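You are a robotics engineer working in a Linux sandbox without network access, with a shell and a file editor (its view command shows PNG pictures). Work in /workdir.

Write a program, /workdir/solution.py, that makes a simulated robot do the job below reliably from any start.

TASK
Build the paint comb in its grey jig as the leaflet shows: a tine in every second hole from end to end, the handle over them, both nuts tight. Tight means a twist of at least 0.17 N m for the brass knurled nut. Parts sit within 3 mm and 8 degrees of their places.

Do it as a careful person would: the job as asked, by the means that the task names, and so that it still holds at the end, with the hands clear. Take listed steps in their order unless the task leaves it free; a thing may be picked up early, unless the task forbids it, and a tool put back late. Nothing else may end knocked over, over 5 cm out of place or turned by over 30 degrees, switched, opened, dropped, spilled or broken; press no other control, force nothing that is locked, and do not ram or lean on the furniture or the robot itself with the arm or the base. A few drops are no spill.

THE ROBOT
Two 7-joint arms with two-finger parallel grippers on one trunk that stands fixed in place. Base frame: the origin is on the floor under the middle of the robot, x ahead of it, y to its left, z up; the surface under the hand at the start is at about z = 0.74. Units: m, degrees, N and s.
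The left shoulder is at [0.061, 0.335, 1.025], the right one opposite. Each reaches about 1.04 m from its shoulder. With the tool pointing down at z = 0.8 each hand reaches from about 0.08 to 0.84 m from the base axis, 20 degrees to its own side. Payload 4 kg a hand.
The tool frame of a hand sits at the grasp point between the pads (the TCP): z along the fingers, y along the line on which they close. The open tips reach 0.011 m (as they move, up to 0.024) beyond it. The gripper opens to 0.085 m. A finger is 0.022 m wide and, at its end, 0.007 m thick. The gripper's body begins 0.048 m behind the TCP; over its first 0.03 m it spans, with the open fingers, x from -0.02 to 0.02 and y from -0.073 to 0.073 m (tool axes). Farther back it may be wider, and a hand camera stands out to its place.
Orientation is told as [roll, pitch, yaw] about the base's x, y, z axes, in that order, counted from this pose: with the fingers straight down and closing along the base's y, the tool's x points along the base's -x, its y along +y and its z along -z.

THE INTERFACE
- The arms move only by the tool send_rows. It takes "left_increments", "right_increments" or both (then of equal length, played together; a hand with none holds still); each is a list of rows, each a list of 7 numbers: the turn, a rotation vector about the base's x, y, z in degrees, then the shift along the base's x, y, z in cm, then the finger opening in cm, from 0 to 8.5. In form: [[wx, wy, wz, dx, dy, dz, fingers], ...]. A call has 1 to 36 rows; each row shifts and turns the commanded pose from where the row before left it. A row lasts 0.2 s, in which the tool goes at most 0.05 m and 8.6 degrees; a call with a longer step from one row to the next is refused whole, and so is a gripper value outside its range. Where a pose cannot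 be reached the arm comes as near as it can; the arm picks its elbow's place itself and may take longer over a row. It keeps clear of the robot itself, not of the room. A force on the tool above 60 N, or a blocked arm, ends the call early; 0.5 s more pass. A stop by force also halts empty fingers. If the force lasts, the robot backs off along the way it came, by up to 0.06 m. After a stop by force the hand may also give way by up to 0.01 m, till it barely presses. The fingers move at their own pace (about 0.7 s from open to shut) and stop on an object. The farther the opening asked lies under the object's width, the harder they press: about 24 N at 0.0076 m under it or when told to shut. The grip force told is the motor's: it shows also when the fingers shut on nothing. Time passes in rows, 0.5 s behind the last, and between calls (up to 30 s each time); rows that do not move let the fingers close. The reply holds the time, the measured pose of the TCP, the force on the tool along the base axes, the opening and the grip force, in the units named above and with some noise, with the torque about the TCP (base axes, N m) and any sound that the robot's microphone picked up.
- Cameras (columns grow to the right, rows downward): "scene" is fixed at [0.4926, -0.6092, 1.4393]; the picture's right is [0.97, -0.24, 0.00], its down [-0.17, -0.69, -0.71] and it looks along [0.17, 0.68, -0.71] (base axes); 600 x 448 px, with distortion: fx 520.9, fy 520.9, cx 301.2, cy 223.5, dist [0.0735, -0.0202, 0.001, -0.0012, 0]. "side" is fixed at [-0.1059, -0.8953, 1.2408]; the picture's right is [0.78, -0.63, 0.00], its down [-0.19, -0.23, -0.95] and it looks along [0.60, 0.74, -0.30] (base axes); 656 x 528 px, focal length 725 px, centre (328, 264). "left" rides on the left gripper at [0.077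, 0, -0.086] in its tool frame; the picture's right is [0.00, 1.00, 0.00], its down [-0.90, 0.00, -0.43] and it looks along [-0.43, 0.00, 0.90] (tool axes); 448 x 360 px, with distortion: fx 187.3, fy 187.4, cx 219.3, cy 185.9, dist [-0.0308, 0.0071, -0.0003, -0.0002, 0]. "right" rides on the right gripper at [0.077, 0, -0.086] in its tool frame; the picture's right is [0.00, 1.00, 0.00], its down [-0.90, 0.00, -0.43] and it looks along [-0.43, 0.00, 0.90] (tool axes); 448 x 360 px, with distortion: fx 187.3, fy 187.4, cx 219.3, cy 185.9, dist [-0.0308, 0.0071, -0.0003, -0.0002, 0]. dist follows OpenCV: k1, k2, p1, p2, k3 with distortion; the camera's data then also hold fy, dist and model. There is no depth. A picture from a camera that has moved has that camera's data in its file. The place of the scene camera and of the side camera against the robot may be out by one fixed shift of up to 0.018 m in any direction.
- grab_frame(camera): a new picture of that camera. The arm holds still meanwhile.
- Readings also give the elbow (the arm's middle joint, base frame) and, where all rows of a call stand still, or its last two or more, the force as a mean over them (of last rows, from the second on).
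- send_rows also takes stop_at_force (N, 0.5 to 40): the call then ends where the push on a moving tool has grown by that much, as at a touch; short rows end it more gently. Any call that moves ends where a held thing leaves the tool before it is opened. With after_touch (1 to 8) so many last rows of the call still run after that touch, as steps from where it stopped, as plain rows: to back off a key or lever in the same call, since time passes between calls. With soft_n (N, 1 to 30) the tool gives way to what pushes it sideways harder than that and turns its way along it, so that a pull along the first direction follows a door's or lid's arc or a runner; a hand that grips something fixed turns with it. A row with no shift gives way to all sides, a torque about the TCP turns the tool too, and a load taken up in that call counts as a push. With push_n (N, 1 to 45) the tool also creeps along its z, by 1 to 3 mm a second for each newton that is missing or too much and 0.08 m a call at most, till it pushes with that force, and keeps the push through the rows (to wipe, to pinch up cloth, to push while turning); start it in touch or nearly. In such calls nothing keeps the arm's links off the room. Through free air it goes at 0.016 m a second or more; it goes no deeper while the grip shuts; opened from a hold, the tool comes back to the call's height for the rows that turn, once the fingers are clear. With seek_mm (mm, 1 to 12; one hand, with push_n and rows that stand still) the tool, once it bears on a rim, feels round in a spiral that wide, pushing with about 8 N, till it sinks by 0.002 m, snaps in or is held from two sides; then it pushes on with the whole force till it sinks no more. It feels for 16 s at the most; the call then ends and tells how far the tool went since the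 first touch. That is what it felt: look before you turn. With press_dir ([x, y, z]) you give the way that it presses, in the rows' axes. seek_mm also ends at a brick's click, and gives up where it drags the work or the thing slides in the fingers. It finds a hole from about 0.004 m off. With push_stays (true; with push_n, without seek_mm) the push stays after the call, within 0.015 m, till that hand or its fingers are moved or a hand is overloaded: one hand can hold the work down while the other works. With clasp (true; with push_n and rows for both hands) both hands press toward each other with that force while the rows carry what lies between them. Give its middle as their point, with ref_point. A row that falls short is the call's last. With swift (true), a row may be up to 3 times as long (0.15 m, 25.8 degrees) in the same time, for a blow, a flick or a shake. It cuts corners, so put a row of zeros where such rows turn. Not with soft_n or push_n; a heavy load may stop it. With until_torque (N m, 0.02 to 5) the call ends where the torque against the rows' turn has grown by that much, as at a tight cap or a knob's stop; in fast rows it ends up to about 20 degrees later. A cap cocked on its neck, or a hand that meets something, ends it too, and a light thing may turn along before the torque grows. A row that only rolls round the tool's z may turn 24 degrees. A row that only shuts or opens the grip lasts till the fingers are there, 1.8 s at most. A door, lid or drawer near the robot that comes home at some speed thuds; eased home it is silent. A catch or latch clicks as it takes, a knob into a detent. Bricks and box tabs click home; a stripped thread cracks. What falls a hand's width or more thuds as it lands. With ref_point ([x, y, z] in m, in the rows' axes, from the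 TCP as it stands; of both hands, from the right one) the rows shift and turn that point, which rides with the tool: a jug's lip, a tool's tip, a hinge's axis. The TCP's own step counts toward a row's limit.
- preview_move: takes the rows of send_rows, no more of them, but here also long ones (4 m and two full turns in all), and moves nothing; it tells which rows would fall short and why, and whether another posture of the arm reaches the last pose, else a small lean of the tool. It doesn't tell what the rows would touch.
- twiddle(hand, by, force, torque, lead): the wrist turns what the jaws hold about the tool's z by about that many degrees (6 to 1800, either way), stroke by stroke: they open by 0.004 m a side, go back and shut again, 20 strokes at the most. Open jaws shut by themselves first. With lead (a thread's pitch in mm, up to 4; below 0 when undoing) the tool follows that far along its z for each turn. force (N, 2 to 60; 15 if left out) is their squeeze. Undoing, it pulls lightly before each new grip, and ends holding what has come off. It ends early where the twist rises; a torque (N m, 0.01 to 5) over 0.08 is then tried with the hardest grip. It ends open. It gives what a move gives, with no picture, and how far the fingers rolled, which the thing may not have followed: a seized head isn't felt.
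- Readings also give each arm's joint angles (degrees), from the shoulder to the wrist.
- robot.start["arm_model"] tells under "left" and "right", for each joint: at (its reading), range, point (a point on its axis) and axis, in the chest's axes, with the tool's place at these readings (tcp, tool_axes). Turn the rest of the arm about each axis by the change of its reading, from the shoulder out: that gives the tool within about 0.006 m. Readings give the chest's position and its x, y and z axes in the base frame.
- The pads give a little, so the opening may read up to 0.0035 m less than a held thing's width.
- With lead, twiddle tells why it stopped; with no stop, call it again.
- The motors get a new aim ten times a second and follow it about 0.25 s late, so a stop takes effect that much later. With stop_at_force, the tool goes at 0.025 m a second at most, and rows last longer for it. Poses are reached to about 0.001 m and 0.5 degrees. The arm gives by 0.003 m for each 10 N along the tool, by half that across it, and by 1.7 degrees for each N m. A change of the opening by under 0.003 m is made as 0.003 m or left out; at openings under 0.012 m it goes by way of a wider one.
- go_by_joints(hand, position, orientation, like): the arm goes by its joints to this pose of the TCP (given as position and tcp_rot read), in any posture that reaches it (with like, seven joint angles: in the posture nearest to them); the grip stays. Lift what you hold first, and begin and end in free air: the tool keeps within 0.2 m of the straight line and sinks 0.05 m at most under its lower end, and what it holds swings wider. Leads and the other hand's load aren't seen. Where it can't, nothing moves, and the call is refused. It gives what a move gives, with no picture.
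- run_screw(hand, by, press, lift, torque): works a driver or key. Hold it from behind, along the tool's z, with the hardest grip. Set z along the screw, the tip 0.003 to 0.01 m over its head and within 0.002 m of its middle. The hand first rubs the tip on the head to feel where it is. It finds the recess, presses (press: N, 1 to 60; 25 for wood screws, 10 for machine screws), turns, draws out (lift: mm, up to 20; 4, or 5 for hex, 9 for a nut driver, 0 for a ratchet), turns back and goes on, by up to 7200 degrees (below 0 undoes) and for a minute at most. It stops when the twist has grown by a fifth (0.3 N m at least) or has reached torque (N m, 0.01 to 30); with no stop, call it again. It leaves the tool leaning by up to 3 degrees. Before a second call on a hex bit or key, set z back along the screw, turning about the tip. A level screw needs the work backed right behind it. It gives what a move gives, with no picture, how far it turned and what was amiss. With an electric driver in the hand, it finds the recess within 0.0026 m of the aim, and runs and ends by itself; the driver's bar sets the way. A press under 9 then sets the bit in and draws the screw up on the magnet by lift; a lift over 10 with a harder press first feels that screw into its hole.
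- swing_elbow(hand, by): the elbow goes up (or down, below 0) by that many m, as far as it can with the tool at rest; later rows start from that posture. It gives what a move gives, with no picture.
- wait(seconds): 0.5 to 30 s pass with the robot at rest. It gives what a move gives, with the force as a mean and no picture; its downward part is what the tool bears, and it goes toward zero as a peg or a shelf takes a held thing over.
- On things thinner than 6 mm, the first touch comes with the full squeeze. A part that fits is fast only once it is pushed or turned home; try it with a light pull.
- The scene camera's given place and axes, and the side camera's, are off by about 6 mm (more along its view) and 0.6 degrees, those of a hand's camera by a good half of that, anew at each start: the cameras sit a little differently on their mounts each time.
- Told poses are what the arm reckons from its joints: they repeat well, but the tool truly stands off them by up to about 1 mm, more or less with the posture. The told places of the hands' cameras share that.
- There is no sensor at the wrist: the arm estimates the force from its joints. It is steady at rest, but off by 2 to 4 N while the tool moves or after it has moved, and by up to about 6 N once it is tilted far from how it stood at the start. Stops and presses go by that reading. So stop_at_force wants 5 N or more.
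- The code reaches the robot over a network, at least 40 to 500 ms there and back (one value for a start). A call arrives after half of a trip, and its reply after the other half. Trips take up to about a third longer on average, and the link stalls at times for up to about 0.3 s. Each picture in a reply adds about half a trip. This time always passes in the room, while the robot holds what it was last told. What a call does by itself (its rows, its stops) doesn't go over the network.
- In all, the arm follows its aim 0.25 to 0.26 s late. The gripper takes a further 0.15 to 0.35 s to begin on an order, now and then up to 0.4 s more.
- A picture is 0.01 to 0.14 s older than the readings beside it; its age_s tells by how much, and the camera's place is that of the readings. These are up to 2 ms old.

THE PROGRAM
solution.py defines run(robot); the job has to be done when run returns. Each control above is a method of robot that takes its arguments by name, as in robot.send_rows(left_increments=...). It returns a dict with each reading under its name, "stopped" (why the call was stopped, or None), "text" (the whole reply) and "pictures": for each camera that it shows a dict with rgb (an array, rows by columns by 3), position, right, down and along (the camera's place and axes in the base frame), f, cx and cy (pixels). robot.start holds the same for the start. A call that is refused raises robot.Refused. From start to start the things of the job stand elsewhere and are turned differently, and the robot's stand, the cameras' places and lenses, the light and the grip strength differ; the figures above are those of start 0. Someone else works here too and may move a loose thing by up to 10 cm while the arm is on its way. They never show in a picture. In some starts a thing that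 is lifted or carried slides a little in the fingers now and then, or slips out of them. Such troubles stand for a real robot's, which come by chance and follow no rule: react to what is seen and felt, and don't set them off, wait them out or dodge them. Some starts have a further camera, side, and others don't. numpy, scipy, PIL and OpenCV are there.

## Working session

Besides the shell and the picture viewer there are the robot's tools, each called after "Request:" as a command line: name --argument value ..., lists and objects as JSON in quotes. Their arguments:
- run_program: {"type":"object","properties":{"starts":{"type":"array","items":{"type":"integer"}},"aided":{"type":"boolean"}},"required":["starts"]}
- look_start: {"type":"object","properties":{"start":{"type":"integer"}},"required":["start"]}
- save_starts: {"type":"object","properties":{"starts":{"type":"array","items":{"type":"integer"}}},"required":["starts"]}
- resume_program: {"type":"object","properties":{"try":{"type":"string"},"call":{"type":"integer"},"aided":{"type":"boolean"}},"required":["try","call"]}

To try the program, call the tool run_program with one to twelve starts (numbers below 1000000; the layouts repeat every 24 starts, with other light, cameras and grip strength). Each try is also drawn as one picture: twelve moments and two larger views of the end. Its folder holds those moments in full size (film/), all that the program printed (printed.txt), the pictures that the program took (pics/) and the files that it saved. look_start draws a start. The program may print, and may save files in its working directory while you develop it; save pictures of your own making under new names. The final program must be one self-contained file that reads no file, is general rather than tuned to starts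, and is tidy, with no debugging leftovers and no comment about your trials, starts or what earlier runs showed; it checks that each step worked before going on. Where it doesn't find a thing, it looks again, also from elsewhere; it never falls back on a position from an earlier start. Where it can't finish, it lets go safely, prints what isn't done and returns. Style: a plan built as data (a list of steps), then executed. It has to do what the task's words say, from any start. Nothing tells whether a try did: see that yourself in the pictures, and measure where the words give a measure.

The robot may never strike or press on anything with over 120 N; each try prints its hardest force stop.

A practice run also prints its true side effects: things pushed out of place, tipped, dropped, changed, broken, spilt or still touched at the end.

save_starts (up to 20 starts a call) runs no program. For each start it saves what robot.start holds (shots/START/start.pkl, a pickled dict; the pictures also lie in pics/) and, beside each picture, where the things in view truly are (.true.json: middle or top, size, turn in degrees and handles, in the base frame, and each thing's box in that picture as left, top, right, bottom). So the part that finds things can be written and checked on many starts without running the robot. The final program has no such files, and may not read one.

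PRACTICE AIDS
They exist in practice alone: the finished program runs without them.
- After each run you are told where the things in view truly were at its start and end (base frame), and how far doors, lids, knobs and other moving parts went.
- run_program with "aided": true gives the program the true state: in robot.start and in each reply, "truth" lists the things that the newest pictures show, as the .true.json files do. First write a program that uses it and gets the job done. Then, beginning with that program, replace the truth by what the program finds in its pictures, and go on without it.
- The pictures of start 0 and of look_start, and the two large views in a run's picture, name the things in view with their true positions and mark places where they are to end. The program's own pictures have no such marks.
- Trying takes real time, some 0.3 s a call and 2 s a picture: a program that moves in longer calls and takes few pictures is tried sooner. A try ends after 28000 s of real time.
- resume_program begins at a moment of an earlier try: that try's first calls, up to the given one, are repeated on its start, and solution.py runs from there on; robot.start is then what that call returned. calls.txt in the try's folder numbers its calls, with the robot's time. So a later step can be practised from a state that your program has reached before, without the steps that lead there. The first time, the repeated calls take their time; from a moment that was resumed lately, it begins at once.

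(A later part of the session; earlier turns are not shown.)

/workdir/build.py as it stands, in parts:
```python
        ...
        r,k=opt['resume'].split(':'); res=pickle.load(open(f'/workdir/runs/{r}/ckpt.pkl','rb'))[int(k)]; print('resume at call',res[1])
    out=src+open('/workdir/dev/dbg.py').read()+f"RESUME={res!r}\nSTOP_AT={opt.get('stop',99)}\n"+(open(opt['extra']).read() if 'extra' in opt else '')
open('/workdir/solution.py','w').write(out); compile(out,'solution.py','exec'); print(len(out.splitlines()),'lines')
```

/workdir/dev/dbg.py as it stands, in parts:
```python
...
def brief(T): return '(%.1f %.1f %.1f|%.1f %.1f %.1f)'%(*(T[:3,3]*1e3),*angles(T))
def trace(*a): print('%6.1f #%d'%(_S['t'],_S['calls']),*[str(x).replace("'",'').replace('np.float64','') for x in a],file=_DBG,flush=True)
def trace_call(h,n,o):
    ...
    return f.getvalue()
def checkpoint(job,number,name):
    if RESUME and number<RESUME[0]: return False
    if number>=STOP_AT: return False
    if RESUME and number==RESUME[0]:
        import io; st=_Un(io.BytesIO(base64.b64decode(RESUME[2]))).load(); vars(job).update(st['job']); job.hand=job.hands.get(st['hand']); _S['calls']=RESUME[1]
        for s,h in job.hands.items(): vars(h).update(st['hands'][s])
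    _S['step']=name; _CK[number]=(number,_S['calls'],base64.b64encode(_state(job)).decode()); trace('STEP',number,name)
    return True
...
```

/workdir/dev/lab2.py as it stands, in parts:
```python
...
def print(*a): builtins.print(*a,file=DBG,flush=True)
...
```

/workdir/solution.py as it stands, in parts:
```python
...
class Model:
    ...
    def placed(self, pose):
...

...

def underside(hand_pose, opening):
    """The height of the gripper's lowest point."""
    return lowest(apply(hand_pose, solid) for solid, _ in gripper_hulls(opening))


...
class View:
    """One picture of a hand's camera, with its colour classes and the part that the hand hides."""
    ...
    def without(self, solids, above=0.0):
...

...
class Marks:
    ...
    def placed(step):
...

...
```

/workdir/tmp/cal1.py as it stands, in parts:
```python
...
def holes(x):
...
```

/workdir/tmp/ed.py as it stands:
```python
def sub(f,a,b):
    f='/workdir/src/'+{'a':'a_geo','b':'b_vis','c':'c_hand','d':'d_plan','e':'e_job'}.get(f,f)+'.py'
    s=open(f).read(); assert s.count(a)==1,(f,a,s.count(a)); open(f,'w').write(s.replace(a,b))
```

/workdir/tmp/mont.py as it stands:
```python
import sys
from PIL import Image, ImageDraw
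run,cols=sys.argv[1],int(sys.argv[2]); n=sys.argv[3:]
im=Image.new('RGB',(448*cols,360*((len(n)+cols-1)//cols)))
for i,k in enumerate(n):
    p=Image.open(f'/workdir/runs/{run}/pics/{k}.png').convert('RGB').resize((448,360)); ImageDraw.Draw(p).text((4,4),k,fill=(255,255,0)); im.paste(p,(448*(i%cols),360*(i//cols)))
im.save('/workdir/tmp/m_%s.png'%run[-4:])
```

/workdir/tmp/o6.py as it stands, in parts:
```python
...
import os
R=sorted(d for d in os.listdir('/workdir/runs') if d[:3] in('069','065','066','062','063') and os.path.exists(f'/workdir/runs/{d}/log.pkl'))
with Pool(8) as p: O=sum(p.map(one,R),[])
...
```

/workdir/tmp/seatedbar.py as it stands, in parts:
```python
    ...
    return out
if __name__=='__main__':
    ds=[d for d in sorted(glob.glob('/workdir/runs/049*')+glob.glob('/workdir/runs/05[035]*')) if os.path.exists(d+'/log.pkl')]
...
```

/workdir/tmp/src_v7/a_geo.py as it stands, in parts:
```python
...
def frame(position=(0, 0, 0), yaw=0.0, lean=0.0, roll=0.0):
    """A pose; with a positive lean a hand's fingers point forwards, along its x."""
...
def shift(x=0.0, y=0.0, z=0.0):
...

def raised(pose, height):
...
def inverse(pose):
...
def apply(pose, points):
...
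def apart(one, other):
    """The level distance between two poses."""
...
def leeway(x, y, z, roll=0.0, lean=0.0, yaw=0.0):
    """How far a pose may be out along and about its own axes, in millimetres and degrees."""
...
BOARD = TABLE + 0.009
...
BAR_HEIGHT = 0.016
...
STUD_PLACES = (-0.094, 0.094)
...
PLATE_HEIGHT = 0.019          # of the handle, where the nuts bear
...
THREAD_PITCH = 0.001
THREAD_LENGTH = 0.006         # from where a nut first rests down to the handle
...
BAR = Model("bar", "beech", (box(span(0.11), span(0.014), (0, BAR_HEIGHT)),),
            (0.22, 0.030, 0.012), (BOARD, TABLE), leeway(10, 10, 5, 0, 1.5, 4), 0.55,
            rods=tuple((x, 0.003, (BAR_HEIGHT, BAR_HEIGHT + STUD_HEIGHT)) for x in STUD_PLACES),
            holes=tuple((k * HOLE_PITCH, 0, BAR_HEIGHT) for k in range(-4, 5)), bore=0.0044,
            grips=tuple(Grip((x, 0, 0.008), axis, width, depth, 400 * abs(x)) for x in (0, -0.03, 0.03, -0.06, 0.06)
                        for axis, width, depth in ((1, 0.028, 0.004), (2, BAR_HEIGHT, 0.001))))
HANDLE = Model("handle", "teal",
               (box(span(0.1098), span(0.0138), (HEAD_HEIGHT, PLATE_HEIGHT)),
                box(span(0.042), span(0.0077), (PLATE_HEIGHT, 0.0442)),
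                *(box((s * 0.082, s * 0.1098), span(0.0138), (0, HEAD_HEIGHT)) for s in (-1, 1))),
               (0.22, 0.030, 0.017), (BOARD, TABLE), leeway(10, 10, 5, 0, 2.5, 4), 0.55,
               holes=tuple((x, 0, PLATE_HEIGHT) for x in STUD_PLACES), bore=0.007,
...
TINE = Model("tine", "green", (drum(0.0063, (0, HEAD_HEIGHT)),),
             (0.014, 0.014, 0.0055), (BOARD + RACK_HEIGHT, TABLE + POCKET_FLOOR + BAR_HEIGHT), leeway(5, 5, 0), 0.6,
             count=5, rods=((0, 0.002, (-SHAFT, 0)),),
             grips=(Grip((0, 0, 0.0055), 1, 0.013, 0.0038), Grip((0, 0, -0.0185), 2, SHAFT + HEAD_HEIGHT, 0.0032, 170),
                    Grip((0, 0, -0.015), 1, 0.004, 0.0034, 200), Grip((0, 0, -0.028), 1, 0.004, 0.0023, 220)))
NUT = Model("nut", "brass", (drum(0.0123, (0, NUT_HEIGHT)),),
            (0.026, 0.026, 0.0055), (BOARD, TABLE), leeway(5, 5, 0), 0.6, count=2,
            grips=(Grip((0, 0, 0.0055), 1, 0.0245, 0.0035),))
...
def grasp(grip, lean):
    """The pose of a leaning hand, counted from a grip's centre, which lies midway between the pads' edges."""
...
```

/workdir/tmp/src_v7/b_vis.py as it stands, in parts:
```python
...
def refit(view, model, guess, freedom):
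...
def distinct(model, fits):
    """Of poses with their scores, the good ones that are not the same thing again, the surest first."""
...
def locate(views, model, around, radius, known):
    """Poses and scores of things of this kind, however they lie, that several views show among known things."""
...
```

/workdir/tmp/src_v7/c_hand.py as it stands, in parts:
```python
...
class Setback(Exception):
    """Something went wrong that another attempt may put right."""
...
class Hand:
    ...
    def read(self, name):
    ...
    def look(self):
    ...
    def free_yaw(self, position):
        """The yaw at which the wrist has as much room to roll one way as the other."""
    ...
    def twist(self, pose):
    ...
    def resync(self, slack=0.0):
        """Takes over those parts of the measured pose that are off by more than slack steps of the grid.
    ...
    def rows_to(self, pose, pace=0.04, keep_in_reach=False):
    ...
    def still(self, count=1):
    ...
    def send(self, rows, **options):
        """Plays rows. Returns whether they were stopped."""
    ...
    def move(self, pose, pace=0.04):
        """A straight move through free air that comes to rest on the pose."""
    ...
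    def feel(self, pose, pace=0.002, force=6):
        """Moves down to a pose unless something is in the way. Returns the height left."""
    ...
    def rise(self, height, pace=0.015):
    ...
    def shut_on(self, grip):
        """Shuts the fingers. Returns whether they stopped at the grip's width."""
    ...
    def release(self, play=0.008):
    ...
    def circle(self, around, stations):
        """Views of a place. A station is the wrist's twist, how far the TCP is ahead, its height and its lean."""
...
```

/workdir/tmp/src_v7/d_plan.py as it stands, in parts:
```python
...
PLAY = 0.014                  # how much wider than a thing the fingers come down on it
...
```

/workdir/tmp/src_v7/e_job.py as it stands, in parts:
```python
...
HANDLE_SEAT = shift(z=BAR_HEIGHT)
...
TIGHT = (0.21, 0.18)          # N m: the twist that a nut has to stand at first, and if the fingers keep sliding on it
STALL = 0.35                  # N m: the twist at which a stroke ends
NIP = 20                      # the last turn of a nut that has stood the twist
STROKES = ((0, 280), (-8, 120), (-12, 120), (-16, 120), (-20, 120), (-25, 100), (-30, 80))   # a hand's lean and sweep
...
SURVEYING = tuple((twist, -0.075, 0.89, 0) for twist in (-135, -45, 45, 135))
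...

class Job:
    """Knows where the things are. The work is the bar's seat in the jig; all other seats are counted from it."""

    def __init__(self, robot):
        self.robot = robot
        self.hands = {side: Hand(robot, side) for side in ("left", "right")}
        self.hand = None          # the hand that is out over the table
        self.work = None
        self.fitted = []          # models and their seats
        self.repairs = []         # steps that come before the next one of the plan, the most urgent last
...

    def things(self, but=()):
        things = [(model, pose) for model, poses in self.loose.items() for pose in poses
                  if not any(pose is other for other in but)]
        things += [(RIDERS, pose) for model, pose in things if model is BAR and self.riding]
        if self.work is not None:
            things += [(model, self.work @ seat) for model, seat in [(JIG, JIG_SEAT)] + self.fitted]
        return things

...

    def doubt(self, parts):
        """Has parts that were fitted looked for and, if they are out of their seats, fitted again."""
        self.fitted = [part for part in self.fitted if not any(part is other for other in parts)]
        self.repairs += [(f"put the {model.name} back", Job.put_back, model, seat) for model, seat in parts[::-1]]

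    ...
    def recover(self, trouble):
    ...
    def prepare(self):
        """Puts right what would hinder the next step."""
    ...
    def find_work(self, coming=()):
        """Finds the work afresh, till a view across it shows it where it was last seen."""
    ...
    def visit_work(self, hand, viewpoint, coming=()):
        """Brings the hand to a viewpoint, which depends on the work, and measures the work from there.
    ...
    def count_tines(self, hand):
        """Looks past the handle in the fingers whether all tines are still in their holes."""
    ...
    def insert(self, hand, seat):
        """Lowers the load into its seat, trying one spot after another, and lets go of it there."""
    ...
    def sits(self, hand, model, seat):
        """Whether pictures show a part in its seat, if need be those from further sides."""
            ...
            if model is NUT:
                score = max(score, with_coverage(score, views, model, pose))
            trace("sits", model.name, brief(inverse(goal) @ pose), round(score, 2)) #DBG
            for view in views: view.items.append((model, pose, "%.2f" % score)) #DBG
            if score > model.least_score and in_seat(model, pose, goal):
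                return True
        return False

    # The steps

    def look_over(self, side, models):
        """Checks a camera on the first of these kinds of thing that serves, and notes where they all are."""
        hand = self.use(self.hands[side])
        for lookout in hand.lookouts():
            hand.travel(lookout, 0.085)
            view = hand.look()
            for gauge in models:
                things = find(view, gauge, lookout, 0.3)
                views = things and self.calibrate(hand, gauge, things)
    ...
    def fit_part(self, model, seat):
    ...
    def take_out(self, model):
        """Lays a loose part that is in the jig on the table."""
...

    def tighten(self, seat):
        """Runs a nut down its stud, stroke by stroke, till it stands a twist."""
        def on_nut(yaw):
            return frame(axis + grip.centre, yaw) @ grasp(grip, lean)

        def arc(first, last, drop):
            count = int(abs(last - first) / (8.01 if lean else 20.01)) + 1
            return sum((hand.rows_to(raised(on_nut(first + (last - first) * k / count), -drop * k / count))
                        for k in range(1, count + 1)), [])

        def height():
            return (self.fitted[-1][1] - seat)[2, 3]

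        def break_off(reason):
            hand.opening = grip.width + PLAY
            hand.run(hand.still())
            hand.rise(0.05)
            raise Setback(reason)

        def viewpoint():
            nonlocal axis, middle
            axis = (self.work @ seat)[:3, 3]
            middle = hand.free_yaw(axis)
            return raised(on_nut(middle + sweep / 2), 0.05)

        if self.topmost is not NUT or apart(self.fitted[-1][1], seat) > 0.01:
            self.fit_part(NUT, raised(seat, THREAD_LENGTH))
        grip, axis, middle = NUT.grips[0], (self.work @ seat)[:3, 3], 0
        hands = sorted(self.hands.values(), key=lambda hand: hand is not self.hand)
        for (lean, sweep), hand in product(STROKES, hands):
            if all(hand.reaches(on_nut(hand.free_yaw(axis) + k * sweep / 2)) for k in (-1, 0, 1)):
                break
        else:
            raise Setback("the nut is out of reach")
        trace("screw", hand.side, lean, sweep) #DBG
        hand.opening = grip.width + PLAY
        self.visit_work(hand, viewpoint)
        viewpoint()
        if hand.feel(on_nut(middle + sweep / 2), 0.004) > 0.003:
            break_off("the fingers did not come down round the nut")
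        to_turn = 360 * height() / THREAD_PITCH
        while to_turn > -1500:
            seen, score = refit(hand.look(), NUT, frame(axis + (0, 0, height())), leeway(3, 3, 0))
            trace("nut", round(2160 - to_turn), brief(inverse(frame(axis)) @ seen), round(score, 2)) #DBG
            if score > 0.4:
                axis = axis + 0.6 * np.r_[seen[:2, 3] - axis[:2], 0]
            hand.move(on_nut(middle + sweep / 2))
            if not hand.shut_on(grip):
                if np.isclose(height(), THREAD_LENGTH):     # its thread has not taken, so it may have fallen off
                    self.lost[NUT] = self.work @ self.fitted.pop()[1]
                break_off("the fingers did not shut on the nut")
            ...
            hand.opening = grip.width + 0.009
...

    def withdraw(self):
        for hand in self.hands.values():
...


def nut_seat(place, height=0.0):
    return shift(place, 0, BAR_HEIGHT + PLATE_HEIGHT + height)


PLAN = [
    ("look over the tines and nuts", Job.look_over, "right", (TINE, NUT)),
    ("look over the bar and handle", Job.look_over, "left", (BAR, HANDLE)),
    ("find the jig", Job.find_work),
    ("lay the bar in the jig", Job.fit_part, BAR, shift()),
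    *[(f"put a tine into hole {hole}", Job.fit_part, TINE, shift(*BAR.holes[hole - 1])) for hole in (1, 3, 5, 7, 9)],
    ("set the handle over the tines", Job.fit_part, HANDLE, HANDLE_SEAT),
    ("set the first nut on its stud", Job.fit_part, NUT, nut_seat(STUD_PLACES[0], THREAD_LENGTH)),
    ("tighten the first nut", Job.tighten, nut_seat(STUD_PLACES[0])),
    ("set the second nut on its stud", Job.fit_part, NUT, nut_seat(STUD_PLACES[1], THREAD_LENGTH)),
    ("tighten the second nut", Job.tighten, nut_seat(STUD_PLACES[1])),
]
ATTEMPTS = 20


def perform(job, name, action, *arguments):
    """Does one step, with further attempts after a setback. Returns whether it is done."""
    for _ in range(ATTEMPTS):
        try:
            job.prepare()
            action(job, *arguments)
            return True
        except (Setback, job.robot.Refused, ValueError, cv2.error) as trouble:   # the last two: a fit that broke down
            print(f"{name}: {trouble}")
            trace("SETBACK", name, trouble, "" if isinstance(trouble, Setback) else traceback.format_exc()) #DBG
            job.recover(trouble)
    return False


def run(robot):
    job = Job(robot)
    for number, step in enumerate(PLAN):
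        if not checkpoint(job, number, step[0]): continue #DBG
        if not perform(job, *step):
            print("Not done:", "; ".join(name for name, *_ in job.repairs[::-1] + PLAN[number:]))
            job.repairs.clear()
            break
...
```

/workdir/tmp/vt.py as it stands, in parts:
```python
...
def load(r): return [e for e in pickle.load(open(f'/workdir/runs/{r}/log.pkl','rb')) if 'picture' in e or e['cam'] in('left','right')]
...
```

```bash
cd /workdir && sed -n 1,25p src/a_geo.py; sed -n 105,225p src/a_geo.py; python tmp/mont.py 074_start2160 3 239_left 241_left 316_left 411_right 413_right 415_right
```

```text
"""Builds the paint comb in its jig: the bar, five tines, the handle and two nuts.

Poses are 4 x 4 matrices in the base frame, lengths are in metres and angles in degrees.
The frame of a hand sits at the TCP, with z towards the wrist, y along the line on which
the fingers close and x away from the camera. The frame of a thing sits under its middle,
with x along its length; that of a tine sits under its head.
"""
import copy
from contextlib import suppress
from dataclasses import dataclass, replace
from functools import lru_cache
from itertools import product
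from math import acos, asin, atan2, cos, degrees, hypot, radians, sin, tan

import cv2
import numpy as np
from scipy import fft, ndimage
from scipy.spatial import ConvexHull, cKDTree
from scipy.spatial.transform import Rotation


# ------------------------------------------------------------------ geometry

def frame(position=(0, 0, 0), yaw=0.0, lean=0.0, roll=0.0):
    """A pose; with a positive lean a hand's fingers point forwards, along its x."""
def span(half):
    return -half, half


# ------------------------------------------------------------------ the things

TABLE = 0.740
BOARD = TABLE + 0.009
NEAR_EDGE = 0.345             # nothing is laid on the table nearer to the robot than this
BEHIND_JIG = 0.13             # nor farther behind the jig's middle, where the leaflet stands
RACK_HEIGHT = 0.050
POCKET_FLOOR = 0.052          # over the table
POCKET_DEPTH = 0.009
BAR_HEIGHT = 0.016
HOLE_PITCH = 0.0175
STUD_PLACES = (-0.094, 0.094)
STUD_HEIGHT = 0.031
SHAFT = 0.048
HEAD_HEIGHT = 0.011
LYING_TILT = 84.5             # of a tine that lies on its head's rim and its tip
LYING_HEIGHT = 0.0068         # of the middle of its head then
PLATE_HEIGHT = 0.019          # of the handle, where the nuts bear
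NUT_HEIGHT = 0.011
THREAD_PITCH = 0.001
THREAD_LENGTH = 0.006         # from where a nut first rests down to the handle


@dataclass(frozen=True)
class Grip:
    """A place on a thing for the fingers."""
    centre: tuple
    axis: int                 # the axis of the thing along which they close; on round things 1 is any across its z
    width: float
    depth: float              # how far the fingertips go past the centre
    cost: float = 0.0


@dataclass(frozen=True, eq=False)
class Model:
    name: str
    tint: str                 # the colour class of its surface
    solids: tuple             # convex pieces, as their corners
    plan: tuple               # length and width seen from above, and the height of that outline
    levels: tuple             # the heights at which it stands upright, the likeliest first
    freedom: np.ndarray       # how far it may be from a first guess
    least_score: float
    count: int = 1
    rods: tuple = ()          # thin steel parts, which its silhouette leaves out: x, radius and the ends' heights
    holes: tuple = ()
    bore: float = 0.0
    grips: tuple = ()

    @property
    def is_round(self):
        return self.plan[0] == self.plan[1]

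    @property
    def middle(self):
        return np.array([0, 0, max(solid[:, 2].max() for solid in self.solids) / 2])

    def placed(self, pose):
        rods = [drum(radius, heights, x) for x, radius, heights in self.rods]
        return [apply(pose, solid) for solid in (*self.solids, *rods)]

    def moved(self, pose):
        return replace(self, solids=tuple(apply(pose, solid) for solid in self.solids), rods=(),
                       holes=tuple(apply(pose, hole) for hole in self.holes))


JIG = Model("jig", "dark",
            (box(span(0.135), span(0.05), (0, 0.010)),
             *(box((s * 0.0875, s * 0.1158), span(0.0205), (0.010, POCKET_FLOOR + POCKET_DEPTH)) for s in (-1, 1))),
            (0.27, 0.10, 0.010), (TABLE,), leeway(10, 10, 0, 0, 0, 4), 0.6)
BAR = Model("bar", "beech", (box(span(0.11), span(0.014), (0, BAR_HEIGHT)),),
            (0.22, 0.030, 0.012), (BOARD, TABLE), leeway(10, 10, 5, 0, 1.5, 4), 0.55,
            rods=tuple((x, 0.003, (BAR_HEIGHT, BAR_HEIGHT + STUD_HEIGHT)) for x in STUD_PLACES),
            holes=tuple((k * HOLE_PITCH, 0, BAR_HEIGHT) for k in range(-4, 5)), bore=0.0044,
            grips=tuple(Grip((x, 0, 0.008), axis, width, depth, 400 * abs(x)) for x in (0, -0.03, 0.03, -0.06, 0.06)
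                        for axis, width, depth in ((1, 0.028, 0.004), (2, BAR_HEIGHT, 0.001))))
HANDLE = Model("handle", "teal",
               (box(span(0.1098), span(0.0138), (HEAD_HEIGHT, PLATE_HEIGHT)),
                box(span(0.042), span(0.0077), (PLATE_HEIGHT, 0.0442)),
                *(box((s * 0.082, s * 0.1098), span(0.0138), (0, HEAD_HEIGHT)) for s in (-1, 1))),
               (0.22, 0.030, 0.017), (BOARD, TABLE), leeway(10, 10, 5, 0, 2.5, 4), 0.55,
               holes=tuple((x, 0, PLATE_HEIGHT) for x in STUD_PLACES), bore=0.007,
               grips=(Grip((0, 0, 0.0316), 1, 0.018, 0.0086),
                      *(Grip((x, 0, 0.0278), 2, 0.0335, 0.003, 400 * abs(x)) for x in (0, -0.028, 0.028)),
                      *(Grip((x, 0, 0.015), 1, 0.028, 0.004, 40 + 400 * abs(x)) for x in (0, -0.06, 0.06))))
RACK = Model("rack", "beech", (box(span(0.11), span(0.011), (0, RACK_HEIGHT)),),
             (0.22, 0.030, 0.040), (BOARD,), leeway(10, 10, 0, 0, 0, 4), 0.5)
TINE = Model("tine", "green", (drum(0.0063, (0, HEAD_HEIGHT)),),
             (0.014, 0.014, 0.0055), (BOARD + RACK_HEIGHT, TABLE + POCKET_FLOOR + BAR_HEIGHT), leeway(5, 5, 0), 0.6,
             count=5, rods=((0, 0.002, (-SHAFT, 0)),),
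             grips=(Grip((0, 0, 0.0055), 1, 0.013, 0.0038), Grip((0, 0, -0.0185), 2, SHAFT + HEAD_HEIGHT, 0.0032, 170),
                    Grip((0, 0, -0.015), 1, 0.004, 0.0034, 200), Grip((0, 0, -0.028), 1, 0.004, 0.0023, 220)))
NUT = Model("nut", "brass", (drum(0.0123, (0, NUT_HEIGHT)),),
            (0.026, 0.026, 0.0055), (BOARD, TABLE), leeway(5, 5, 0), 0.6, count=2,
            grips=(Grip((0, 0, 0.0055), 1, 0.0245, 0.0035),))
STUD = Model("stud", "not teal", (drum(0.003, (0, STUD_HEIGHT - PLATE_HEIGHT)),),
             (0.006, 0.006, 0.012), (), leeway(2.5, 2.5, 0), 0.5)
RIDERS = replace(TINE, name="tines in a loose bar", rods=(),
                 solids=(box(span(0.08), span(0.012), (BAR_HEIGHT, SHAFT + HEAD_HEIGHT + 0.003)),))
OTHER_FACE = frame((0, 0, NUT_HEIGHT), roll=180)


def on_clear_table(pose):
    """Whether a thing lies on the strip of bare table in front of the robot."""
    return pose[0, 3] < 0.425 and pose[2, 3] < TABLE + 0.015


@lru_cache(maxsize=64)
def filling(model):
    """Points that fill a thing."""
    points = []
    for solid in model.placed(np.eye(4)):
        low, high = solid.min(0), solid.max(0)
        inside = box(*(np.linspace(a, b, int((b - a) / 0.008) + 2) for a, b in zip(low, high)))
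        if len(solid) > 8:
            out = inside[:, :2] - (low + high)[:2] / 2
            inside[:, :2] -= out * (1 - (high - low)[0] / np.maximum(2 * np.hypot(*out.T), (high - low)[0]))[:, None]
        points.append(inside)
```

View /workdir/tmp/m_2160.png

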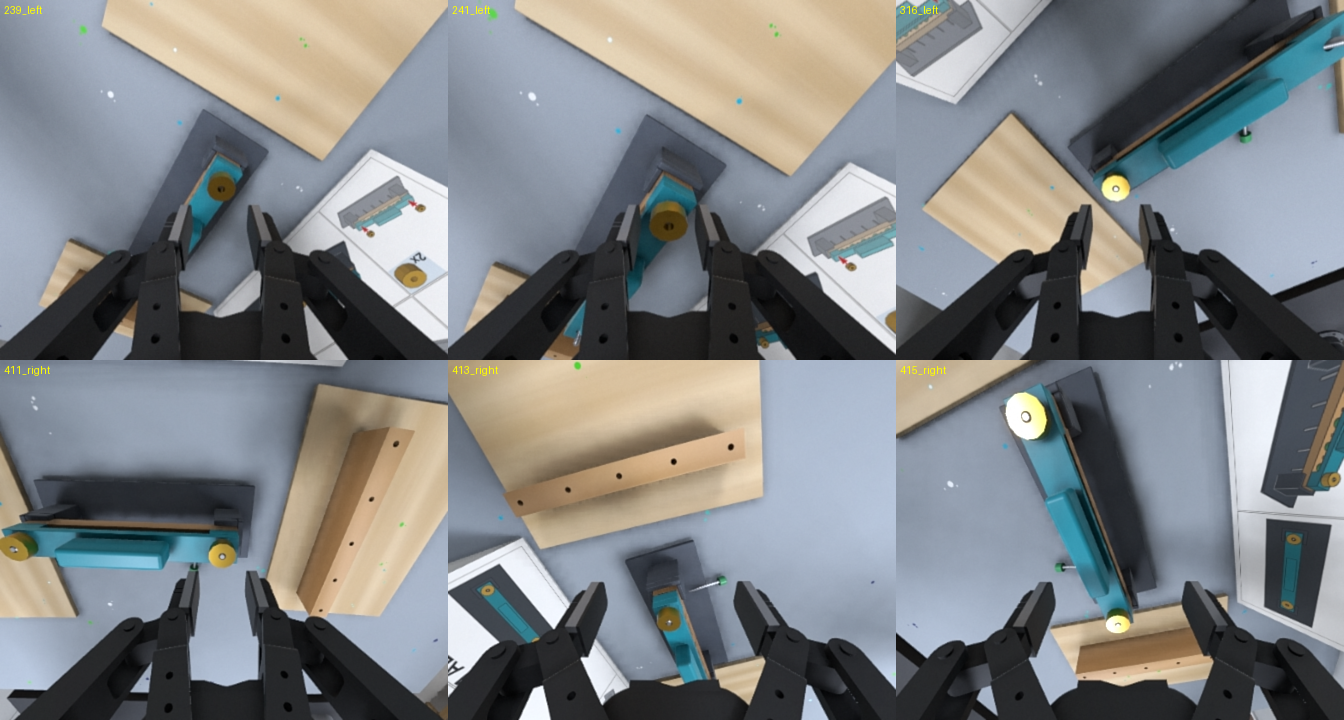

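```bash
cd /workdir && cp -r src tmp/src_v8_pre && grep -l "did not come down round" runs/*/printed.txt | tr '\n' ' '; echo; grep -n "def apart" -A3 src/a_geo.py; grep -n "^def grasp" -A8 src/a_geo.py; cat > tmp/p8.py <<'E'
import sys; sys.path.insert(0,'/workdir/tmp')
from ed import sub
s=open('/workdir/src/e_job.py').read()
a=s.index('    def tighten(self, seat):'); b=s.index('    def withdraw(self):')
new='''    def tighten(self, seat):
        """Runs a nut down its stud, stroke by stroke, till it stands a twist."""
        if not self.is_topmost(NUT, seat):
            self.fit_part(NUT, raised(seat, THREAD_LENGTH))
        spanner = self.come_down_on_nut(seat)
        hand, to_turn = spanner.hand, 360 * self.nut_height(seat) / THREAD_PITCH
        while to_turn > -1500:
            self.grip_nut(spanner, seat, spanner.first)
            hand.send(spanner.arc(spanner.first, spanner.last, 0.001), until_torque=STALL)
            to_turn -= max(spanner.first - hand.aim[3], 20)
            self.fitted[-1] = NUT, raised(seat, max(to_turn, 0) / 360 * THREAD_PITCH)
            checking = to_turn < -100
            spanner.swing_open(spanner.middle + 15 if checking else spanner.first)
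            if checking and spanner.stands(float(np.interp(-to_turn, (400, 1000), TIGHT))):
                break
        else:
            spanner.break_off("the nut does not get tight")
        hand.move(spanner.pose(hand.aim[3]))
        hand.shut_on(spanner.GRIP)
        hand.run(spanner.arc(hand.aim[3], hand.aim[3] - NIP) + hand.still())
        hand.release()
        hand.rise(0.03)
        if not self.sits(hand, NUT, seat):
            raise Setback("the nut is tight, but not down on the handle")

    def look_for_strays(self):
        """Looks round the closed comb for a tine that is no longer in it."""
        views = self.hand.circle(self.work, SURVEYING)
        fits = locate(views, TINE, self.work, 0.2, self.things(self.loose[TINE]))
        self.loose[TINE] = distinct(TINE, [(pose, score) for pose, score in fits
                                           if apply(pose, TINE.middle)[2] < BOARD + 0.025])

    def undo(self, seat):
        """Runs a nut up its stud, with some turns to spare."""
        if not self.is_topmost(NUT, seat):
            return
        spanner = self.come_down_on_nut(seat)
        for turned in range(0, round(360 * (THREAD_LENGTH / THREAD_PITCH + 2.5)), spanner.sweep):
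            self.fitted[-1] = NUT, raised(seat, min(turned / 360 * THREAD_PITCH, THREAD_LENGTH))
            self.grip_nut(spanner, seat, spanner.last)
            spanner.hand.run(spanner.arc(spanner.last, spanner.first, -0.001))
            spanner.swing_open(spanner.last)
        spanner.hand.rise(0.03)
        if not self.sits(spanner.hand, NUT, self.fitted[-1][1]):
            self.fitted[-1] = NUT, seat
            raise Setback("the nut is not seen at the top of its stud")

    def take_off(self, model, seat):
        if self.is_topmost(model, seat):
            self.lose_topmost()
        self.take_out(model)

    def refill(self):
        """Has the holes that are seen to be empty filled again."""
        self.find_work()
        self.lost.setdefault(TINE, (self.loose[TINE] or [self.work])[0])
        self.count_tines(self.hand)

'''
s=s[:a]+new+s[b:]
a=s.index('def nut_seat(')
s=s[:a]+'''def nut_seat(place, height=0.0):
    return shift(place, 0, BAR_HEIGHT + PLATE_HEIGHT + height)


CLOSING = [
    ("set the handle over the tines", Job.fit_part, HANDLE, HANDLE_SEAT),
    ("set the first nut on its stud", Job.fit_part, NUT, nut_seat(STUD_PLACES[0], THREAD_LENGTH)),
    ("tighten the first nut", Job.tighten, nut_seat(STUD_PLACES[0])),
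    ("set the second nut on its stud", Job.fit_part, NUT, nut_seat(STUD_PLACES[1], THREAD_LENGTH)),
    ("tighten the second nut", Job.tighten, nut_seat(STUD_PLACES[1])),
    ("look for stray tines", Job.look_for_strays),
]
PLAN = [
    ("look over the tines and nuts", Job.look_over, "right", (TINE, NUT)),
    ("look over the bar and handle", Job.look_over, "left", (BAR, HANDLE)),
    ("find the jig", Job.find_work),
    ("lay the bar in the jig", Job.fit_part, BAR, shift()),
    *[(f"put a tine into hole {hole}", Job.fit_part, TINE, shift(*BAR.holes[hole - 1])) for hole in (1, 3, 5, 7, 9)],
    *CLOSING,
]
REWORK = [                    # for a tine that is found outside the closed comb
    ("undo the second nut", Job.undo, nut_seat(STUD_PLACES[1])),
    ("take the second nut off", Job.take_off, NUT, nut_seat(STUD_PLACES[1])),
    ("undo the first nut", Job.undo, nut_seat(STUD_PLACES[0])),
    ("take the first nut off", Job.take_off, NUT, nut_seat(STUD_PLACES[0])),
    ("take the handle off", Job.take_off, HANDLE, HANDLE_SEAT),
    ("put the stray tine back", Job.refill),
    *CLOSING,
]
ATTEMPTS = 20


def perform(job, name, action, *arguments):
    """Does one step, with further attempts after a setback. Returns whether it is done."""
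    if not checkpoint(job, name): return True #DBG
    for _ in range(ATTEMPTS):
        try:
            job.prepare()
            action(job, *arguments)
            return True
        except (Setback, job.robot.Refused, ValueError, cv2.error) as trouble:   # the last two: a fit that broke down
            print(f"{name}: {trouble}")
            trace("SETBACK", name, trouble, "" if isinstance(trouble, Setback) else traceback.format_exc()) #DBG
            job.recover(trouble)
    return False


def carry_out(job, steps):
    """Does steps in their order, as far as they work. Returns the names of those that are left."""
    for number, step in enumerate(steps):
        if not perform(job, *step):
            left, job.repairs = job.repairs[::-1] + steps[number:], []
            return [name for name, *_ in left]
    return []


def run(robot):
    job = Job(robot)
    left = carry_out(job, PLAN)
    if not left and job.loose[TINE]:
        print("A tine lies outside the comb, which is opened again.")
        left = carry_out(job, REWORK) or ["put the stray tine back"] * bool(job.loose[TINE])
    print("Not done: " + "; ".join(left) if left else "The comb is built.")
    perform(job, "take the hands away", Job.withdraw)
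'''
open('/workdir/src/e_job.py','w').write(s)

sub('e','''    def things(self, but=()):
''','''    def is_topmost(self, model, seat):
        return self.topmost is model and apart(self.fitted[-1][1], seat) < 0.01

    def things(self, but=()):
''')
sub('e','''    def doubt(self, parts):
''','''    def lose_topmost(self):
        model, seat = self.fitted.pop()
        self.lost[model] = self.work @ seat

    def doubt(self, parts):
''')
sub('e','''    # The steps

''','''    def nut_height(self, seat):
        return (self.fitted[-1][1] - seat)[2, 3]

    def come_down_on_nut(self, seat):
        """Returns a spanner whose open fingers stand round the topmost nut."""
        hands = sorted(self.hands.values(), key=lambda hand: hand is not self.hand)
        spanners = (Spanner(hand, lean, sweep, self.work @ seat) for (lean, sweep), hand in product(STROKES, hands))
        spanner = next((spanner for spanner in spanners if spanner.reaches()), None)
        if spanner is None:
            raise Setback("the nut is out of reach")
        trace("screw", spanner.hand.side, spanner.lean, spanner.sweep) #DBG
        spanner.hand.opening = spanner.GRIP.width + PLAY
        self.visit_work(spanner.hand, lambda: raised(spanner.set_on(self.work @ seat), 0.05))
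        if spanner.hand.feel(spanner.set_on(self.work @ seat), 0.004) > 0.003:
            if self.nut_height(seat) > THREAD_LENGTH - THREAD_PITCH:    # it may lie beside its stud
                self.lose_topmost()
            spanner.break_off("the fingers did not come down round the nut")
        return spanner

    def grip_nut(self, spanner, seat, yaw):
        """Shuts the fingers for a stroke. If they miss just after the work was measured, the nut has fallen off."""
        spanner.centre(self.nut_height(seat))
        spanner.hand.move(spanner.pose(yaw))
        if not spanner.hand.shut_on(spanner.GRIP):
            if not spanner.has_gripped:
                self.lose_topmost()
            spanner.break_off("the fingers did not shut on the nut")
        spanner.has_gripped = True

    # The steps

''')
sub('e','''class Job:
''','''class Spanner:
    """A hand that turns a nut, in strokes between a first and a last yaw."""

    GRIP = NUT.grips[0]

    def __init__(self, hand, lean, sweep, seat):
        self.hand, self.lean, self.sweep = hand, lean, sweep
        self.has_gripped = False
        self.set_on(seat)

    def set_on(self, seat):
        """Notes where the nut sits when it is tight. Returns the hand's pose for the first stroke."""
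        self.axis = seat[:3, 3]
        self.middle = self.hand.free_yaw(self.axis)
        self.first, self.last = self.middle + self.sweep / 2, self.middle - self.sweep / 2
        return self.pose(self.first)

    def pose(self, yaw):
        return frame(self.axis + self.GRIP.centre, yaw) @ grasp(self.GRIP, self.lean)

    def reaches(self):
        return all(self.hand.reaches(self.pose(yaw)) for yaw in (self.first, self.middle, self.last))

    def arc(self, start, end, drop=0.0):
        count = int(abs(end - start) / (8.01 if self.lean else 20.01)) + 1
        return sum((self.hand.rows_to(raised(self.pose(start + (end - start) * k / count), -drop * k / count))
                    for k in range(1, count + 1)), [])

    def centre(self, height):
        """Sets the axis right by a picture of the nut."""
        seen, score = refit(self.hand.look(), NUT, frame(self.axis + (0, 0, height)), leeway(3, 3, 0))
        trace("nut", round(height * 1000, 1), brief(inverse(frame(self.axis)) @ seen), round(score, 2)) #DBG
        if score > 0.4:
            self.axis = self.axis + 0.6 * np.r_[seen[:2, 3] - self.axis[:2], 0]

    def swing_open(self, yaw):
        self.hand.opening = self.GRIP.width + 0.009
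        self.hand.run(self.hand.still() + self.arc(self.hand.aim[3], yaw))

    def stands(self, torque):
        """Whether the nut stands this twist. If not, the hand goes back for another stroke."""
        hand = self.hand
        hand.reading = hand.robot.twiddle(hand=hand.side, by=30, force=30, torque=torque, lead=1)
        trace_call(hand, 0, {}) #DBG
        hand.resync()
        if "twist" in (hand.reading["stopped"] or ""):
            return True
        if "nothing" in (hand.reading["stopped"] or ""):
            self.break_off("the fingers came off the nut")
        hand.run(hand.rows_to(self.pose(hand.aim[3])) + self.arc(hand.aim[3], self.first))
        return False

    def break_off(self, reason):
        self.hand.opening = self.GRIP.width + PLAY
        self.hand.run(self.hand.still())
        self.hand.rise(0.05)
        raise Setback(reason)


class Job:
''')
d=open('/workdir/dev/dbg.py').read()
d=d.replace('''def checkpoint(job,number,name):
''','''def checkpoint(job,name):
    number=_S['n']=_S.get('n',-1)+1
''')
d=d.replace("if number>=STOP_AT: return False","if number>=STOP_AT and 'hands away' not in name: return False")
open('/workdir/dev/dbg.py','w').write(d)
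E
python tmp/p8.py && grep -n "hand.aim\[3\]" tmp/src_v8_pre/e_job.py
```

```text
runs/032_start497/printed.txt runs/057_start1445/printed.txt 
66:def apart(one, other):
67-    """The level distance between two poses."""
68-    return float(np.linalg.norm(one[:2, 3] - other[:2, 3]))
69-
275:def grasp(grip, lean):
276-    """The pose of a leaning hand, counted from a grip's centre, which lies midway between the pads' edges."""
277-    slope = max(tan(radians(abs(lean))), 1e-6)
278-    ahead = (min(grip.depth / slope, 0.022 * hypot(1, slope) - grip.depth * slope) - grip.depth * slope) / 2
279-    sign = 1 if lean > 0 else -1
280-    return frame((-sign * ahead, 0, -grip.depth), lean=lean) @ shift(sign * 0.011, 0, fingertip(grip.width))
281-
282-
704:            to_turn -= max(middle + sweep / 2 - hand.aim[3], 20)
708:            hand.run(hand.still() + arc(hand.aim[3], middle + (15 if checking else sweep / 2), 0))
718:                hand.run(hand.rows_to(on_nut(hand.aim[3])) + arc(hand.aim[3], middle + sweep / 2, 0))
721:        hand.move(on_nut(hand.aim[3]))
723:        hand.run(arc(hand.aim[3], hand.aim[3] - NIP, 0) + hand.still())
```

```bash
cd /workdir && python - <<'E'
import sys; sys.path.insert(0,'tmp')
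from ed import sub
sub('e','''        self.lost.setdefault(TINE, (self.loose[TINE] or [self.work])[0])
''','')
E
python build.py dev && cp solution.py tmp/devsol.py && cp tmp/final_v5.py solution.py && cat > tmp/fp.py <<'E'
import sys,pickle,glob,os,io,base64
os.chdir('/tmp'); sys.path.insert(0,'/workdir/tmp')
import devsol as S, numpy as np, cv2
from multiprocessing import Pool
def one(d):
    try:
        if 'The comb is built' not in open(d+'/printed.txt').read(): return
        log=pickle.load(open(d+'/log.pkl','rb'))
        es=[e for e in log if e['step']=='tighten the second nut'][-3:]
        jig=[it for e in es for it in e['items'] if it[0]=='jig']
        if not jig: jig=[it for e in log[-12:] for it in e['items'] if it[0]=='jig']
        work=jig[-1][1]@S.inverse(S.JIG_SEAT)
        views=[]
        for e in es:
            p=dict(e['picture']); p['rgb']=cv2.imdecode(p['rgb'],1); views.append(S.View(p,e['hand_pose'],e['opening'],e['mount']))
        fitted=[(S.JIG,S.JIG_SEAT),(S.BAR,S.shift()),*[(S.TINE,S.shift(*S.BAR.holes[h])) for h in (0,2,4,6,8)],(S.HANDLE,S.HANDLE_SEAT),*[(S.NUT,S.nut_seat(x)) for x in S.STUD_PLACES]]
        fits=S.locate(views,S.TINE,work,0.2,[(m,work@s) for m,s in fitted])
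        return d[-13:],[(round(float(q),2),round(float(S.apply(p,S.TINE.middle)[2]),3)) for p,q in fits]
    except Exception as e: return d[-13:],repr(e)
if __name__=='__main__':
    ds=[d for d in sorted(glob.glob('/workdir/runs/0[67]*')) if os.path.exists(d+'/log.pkl')]
    R=[r for r in Pool(4).map(one,ds) if r]
    print(len(R),'runs')
    for n,f in R:
        if f: print(n,f)
E
time python tmp/fp.py
```

```text
2145 lines
61 runs
061_start1445 IndexError('list index out of range')
062_start1445 [(0.0, 0.775), (0.0, 0.814), (0.08, 0.85), (0.0, 0.756), (0.0, 0.743), (0.0, 0.794), (0.0, 0.804), (0.12, 0.836)]
063_start1450 [(0.26, 0.831), (-0.0, 0.813), (-0.0, 0.823), (0.06, 0.831), (0.0, 0.786)]
063_start1451 [(0.48, 0.747), (-0.01, 0.814), (0.08, 0.804), (-0.0, 0.818), (0.13, 0.842), (0.0, 0.818), (-0.02, 0.804), (0.0, 0.8)]
063_start1452 [(0.41, 0.838), (0.31, 0.822), (0.23, 0.83), (0.0, 0.804), (-0.0, 0.82), (-0.0, 0.814), (-0.0, 0.818), (0.0, 0.798)]
063_start1453 [(0.34, 0.743), (0.0, 0.818), (0.1, 0.804), (0.19, 0.833), (0.04, 0.804), (0.27, 0.747), (0.14, 0.836), (0.37, 0.833)]
063_start1454 [(-0.01, 0.814), (0.13, 0.747), (0.03, 0.756), (0.11, 0.756), (0.14, 0.835)]
063_start1455 [(-0.01, 0.814), (-0.0, 0.821), (-0.02, 0.814), (-0.0, 0.804)]
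063_start1456 [(0.0, 0.817), (0.27, 0.82), (0.24, 0.74), (0.15, 0.832), (0.01, 0.804), (0.06, 0.747), (0.0, 0.8), (0.0, 0.776)]
063_start1457 [(0.28, 0.83), (-0.01, 0.817), (0.16, 0.835), (-0.0, 0.817), (0.0, 0.814), (0.11, 0.807), (0.0, 0.781), (0.28, 0.823)]
063_start1458 [(0.24, 0.831), (-0.01, 0.819), (0.19, 0.828), (0.0, 0.804), (-0.0, 0.814), (-0.01, 0.808), (-0.02, 0.809), (0.0, 0.801)]
063_start1459 [(0.31, 0.83), (-0.01, 0.818), (-0.0, 0.814), (-0.0, 0.814), (0.0, 0.804), (0.39, 0.824)]
063_start1469 [(0.51, 0.832), (0.17, 0.83), (0.13, 0.824), (0.09, 0.814), (-0.0, 0.819), (0.18, 0.828), (-0.02, 0.81), (0.05, 0.825)]
063_start1474 [(0.12, 0.829), (0.01, 0.804), (-0.01, 0.818), (0.11, 0.828)]
065_start1680 [(0.31, 0.834), (-0.01, 0.82), (0.18, 0.83), (0.02, 0.804), (0.14, 0.835), (-0.01, 0.819), (0.01, 0.808), (0.19, 0.83)]
065_start1684 [(-0.0, 0.814), (0.0, 0.814), (-0.0, 0.775), (-0.0, 0.804)]
065_start1688 [(0.28, 0.833), (0.0, 0.823), (-0.0, 0.814), (-0.0, 0.819), (-0.01, 0.81), (0.0, 0.783)]
065_start1689 [(0.27, 0.833), (-0.01, 0.819), (-0.01, 0.821), (0.0, 0.814), (-0.01, 0.814), (0.0, 0.819), (0.1, 0.814), (0.18, 0.83)]
065_start1690 [(0.26, 0.831), (0.09, 0.826), (0.0, 0.814), (0.0, 0.787)]
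065_start1691 [(0.0, 0.818), (-0.01, 0.814), (0.0, 0.747)]
065_start1693 [(0.32, 0.834), (-0.01, 0.82), (0.15, 0.827), (0.32, 0.844), (0.27, 0.821), (-0.01, 0.818), (0.0, 0.801), (0.0, 0.804)]
065_start1694 [(-0.01, 0.814), (-0.0, 0.814), (-0.0, 0.821)]
065_start1695 [(0.38, 0.826), (0.03, 0.818), (0.38, 0.818), (0.42, 0.819), (-0.0, 0.814), (0.13, 0.849), (0.15, 0.851), (0.02, 0.814)]
065_start1696 [(0.22, 0.734), (-0.01, 0.814), (0.15, 0.821), (0.16, 0.831), (0.0, 0.804), (0.0, 0.809), (0.0, 0.756)]
065_start1697 [(0.27, 0.834), (-0.01, 0.818), (0.0, 0.819), (0.0, 0.814), (-0.0, 0.814), (0.24, 0.827)]
070_start1920 [(0.29, 0.835), (-0.01, 0.821), (0.13, 0.825), (0.0, 0.821), (0.0, 0.818), (0.12, 0.831), (-0.01, 0.819), (-0.0, 0.818)]
070_start1921 [(-0.0, 0.817), (0.37, 0.824), (-0.0, 0.814), (-0.02, 0.814), (0.15, 0.84), (-0.0, 0.804)]
070_start1922 [(-0.0, 0.817), (-0.0, 0.82), (-0.0, 0.804), (-0.01, 0.814), (0.29, 0.831)]
070_start1923 [(0.06, 0.826), (0.26, 0.83), (-0.01, 0.814), (-0.0, 0.82), (0.21, 0.821), (0.0, 0.773)]
070_start1924 [(-0.0, 0.817), (0.04, 0.832), (-0.0, 0.814), (0.08, 0.832), (0.0, 0.794), (0.11, 0.831), (0.0, 0.774)]
070_start1925 [(0.27, 0.833), (0.27, 0.831), (-0.0, 0.819), (-0.0, 0.817), (0.03, 0.81), (0.09, 0.826), (0.05, 0.827)]
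070_start1926 [(0.37, 0.831), (0.13, 0.747), (-0.01, 0.814), (0.2, 0.826), (0.16, 0.816), (-0.01, 0.814), (-0.0, 0.818), (-0.0, 0.773)]
070_start1927 [(-0.0, 0.814), (-0.01, 0.814), (-0.01, 0.817), (0.06, 0.836), (0.01, 0.808), (0.17, 0.825), (0.23, 0.833)]
070_start1928 [(0.27, 0.834), (0.0, 0.823), (0.36, 0.825), (-0.0, 0.819), (0.0, 0.821), (0.0, 0.818), (0.0, 0.821), (0.0, 0.778)]
070_start1929 [(0.3, 0.832), (0.0, 0.817), (-0.01, 0.821), (-0.01, 0.82), (0.0, 0.814), (-0.02, 0.814), (0.01, 0.804), (-0.0, 0.804)]
070_start1930 [(0.27, 0.832), (0.09, 0.829), (-0.0, 0.791), (-0.0, 0.79), (-0.01, 0.817), (0.01, 0.809)]
070_start1931 [(0.22, 0.735), (0.0, 0.814), (-0.0, 0.804), (-0.02, 0.814), (0.0, 0.8), (0.11, 0.818), (0.14, 0.829), (0.14, 0.828)]
071_start1932 [(0.41, 0.837), (0.29, 0.823), (0.27, 0.821), (0.04, 0.747), (0.16, 0.831), (0.09, 0.741), (-0.01, 0.814), (-0.01, 0.818)]
071_start1933 [(0.57, 0.828), (-0.0, 0.822), (0.2, 0.821), (0.57, 0.828), (0.0, 0.821), (0.14, 0.832), (0.01, 0.814)]
071_start1935 [(-0.01, 0.817), (-0.01, 0.814), (-0.0, 0.768), (-0.0, 0.804)]
071_start1936 [(0.0, 0.817), (0.18, 0.742), (0.29, 0.822), (0.23, 0.827), (0.3, 0.843), (0.14, 0.829), (0.0, 0.8), (0.0, 0.798)]
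071_start1937 [(0.3, 0.832), (-0.01, 0.817), (-0.02, 0.814), (0.0, 0.814), (-0.0, 0.818), (-0.0, 0.818), (-0.01, 0.814), (0.14, 0.84)]
071_start1938 [(0.5, 0.831), (0.0, 0.818), (0.08, 0.83), (0.0, 0.818), (0.27, 0.832), (0.25, 0.83)]
071_start1939 [(-0.01, 0.819), (-0.02, 0.814), (0.24, 0.826), (-0.01, 0.814), (0.23, 0.833)]
071_start1940 [(0.23, 0.833), (-0.0, 0.823), (-0.0, 0.819), (0.0, 0.814), (-0.01, 0.814), (-0.01, 0.818), (-0.01, 0.814), (-0.01, 0.814)]
071_start1941 [(0.48, 0.832), (0.02, 0.747), (0.0, 0.817), (0.25, 0.823), (0.16, 0.833), (-0.0, 0.82), (0.15, 0.835), (0.33, 0.821)]
071_start1942 [(0.29, 0.834), (0.14, 0.83), (-0.01, 0.814), (-0.0, 0.814), (0.38, 0.826), (-0.0, 0.821), (0.0, 0.814), (-0.0, 0.809)]
071_start1943 [(-0.01, 0.814), (0.06, 0.833), (-0.01, 0.814), (0.26, 0.825), (0.0, 0.787), (0.1, 0.834), (0.09, 0.83), (0.0, 0.756)]
real	0m33.239s
user	0m57.708s
sys	0m4.774s
```

```bash
cd /workdir && python - <<'E'
import sys; sys.path.insert(0,'tmp')
from ed import sub
sub('e','''        views = self.hand.circle(self.work, SURVEYING)
        fits = locate(views, TINE''','''        views = [view.without(HANDLE.placed(self.work @ HANDLE_SEAT))
                 for view in self.hand.circle(self.work, SURVEYING)]
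        fits = locate(views, TINE''')
E
sed -i 's/        fits=S.locate(views,/        views=[v.without(S.HANDLE.placed(work@S.HANDLE_SEAT)) for v in views]\n        fits=S.locate(views,/' tmp/fp.py && sed -i 's/        if f: print(n,f)/        if isinstance(f,list) and f and (max(f)[0]>0.2 or len(f)>5): print(n,f)/' tmp/fp.py && python build.py dev && cp solution.py tmp/devsol.py && python tmp/fp.py
```

```text
2146 lines
61 runs
063_start1451 [(0.48, 0.747)]
063_start1453 [(0.34, 0.743), (0.27, 0.747)]
063_start1456 [(0.24, 0.74), (0.06, 0.747)]
065_start1696 [(0.22, 0.734)]
070_start1931 [(0.22, 0.735)]
```

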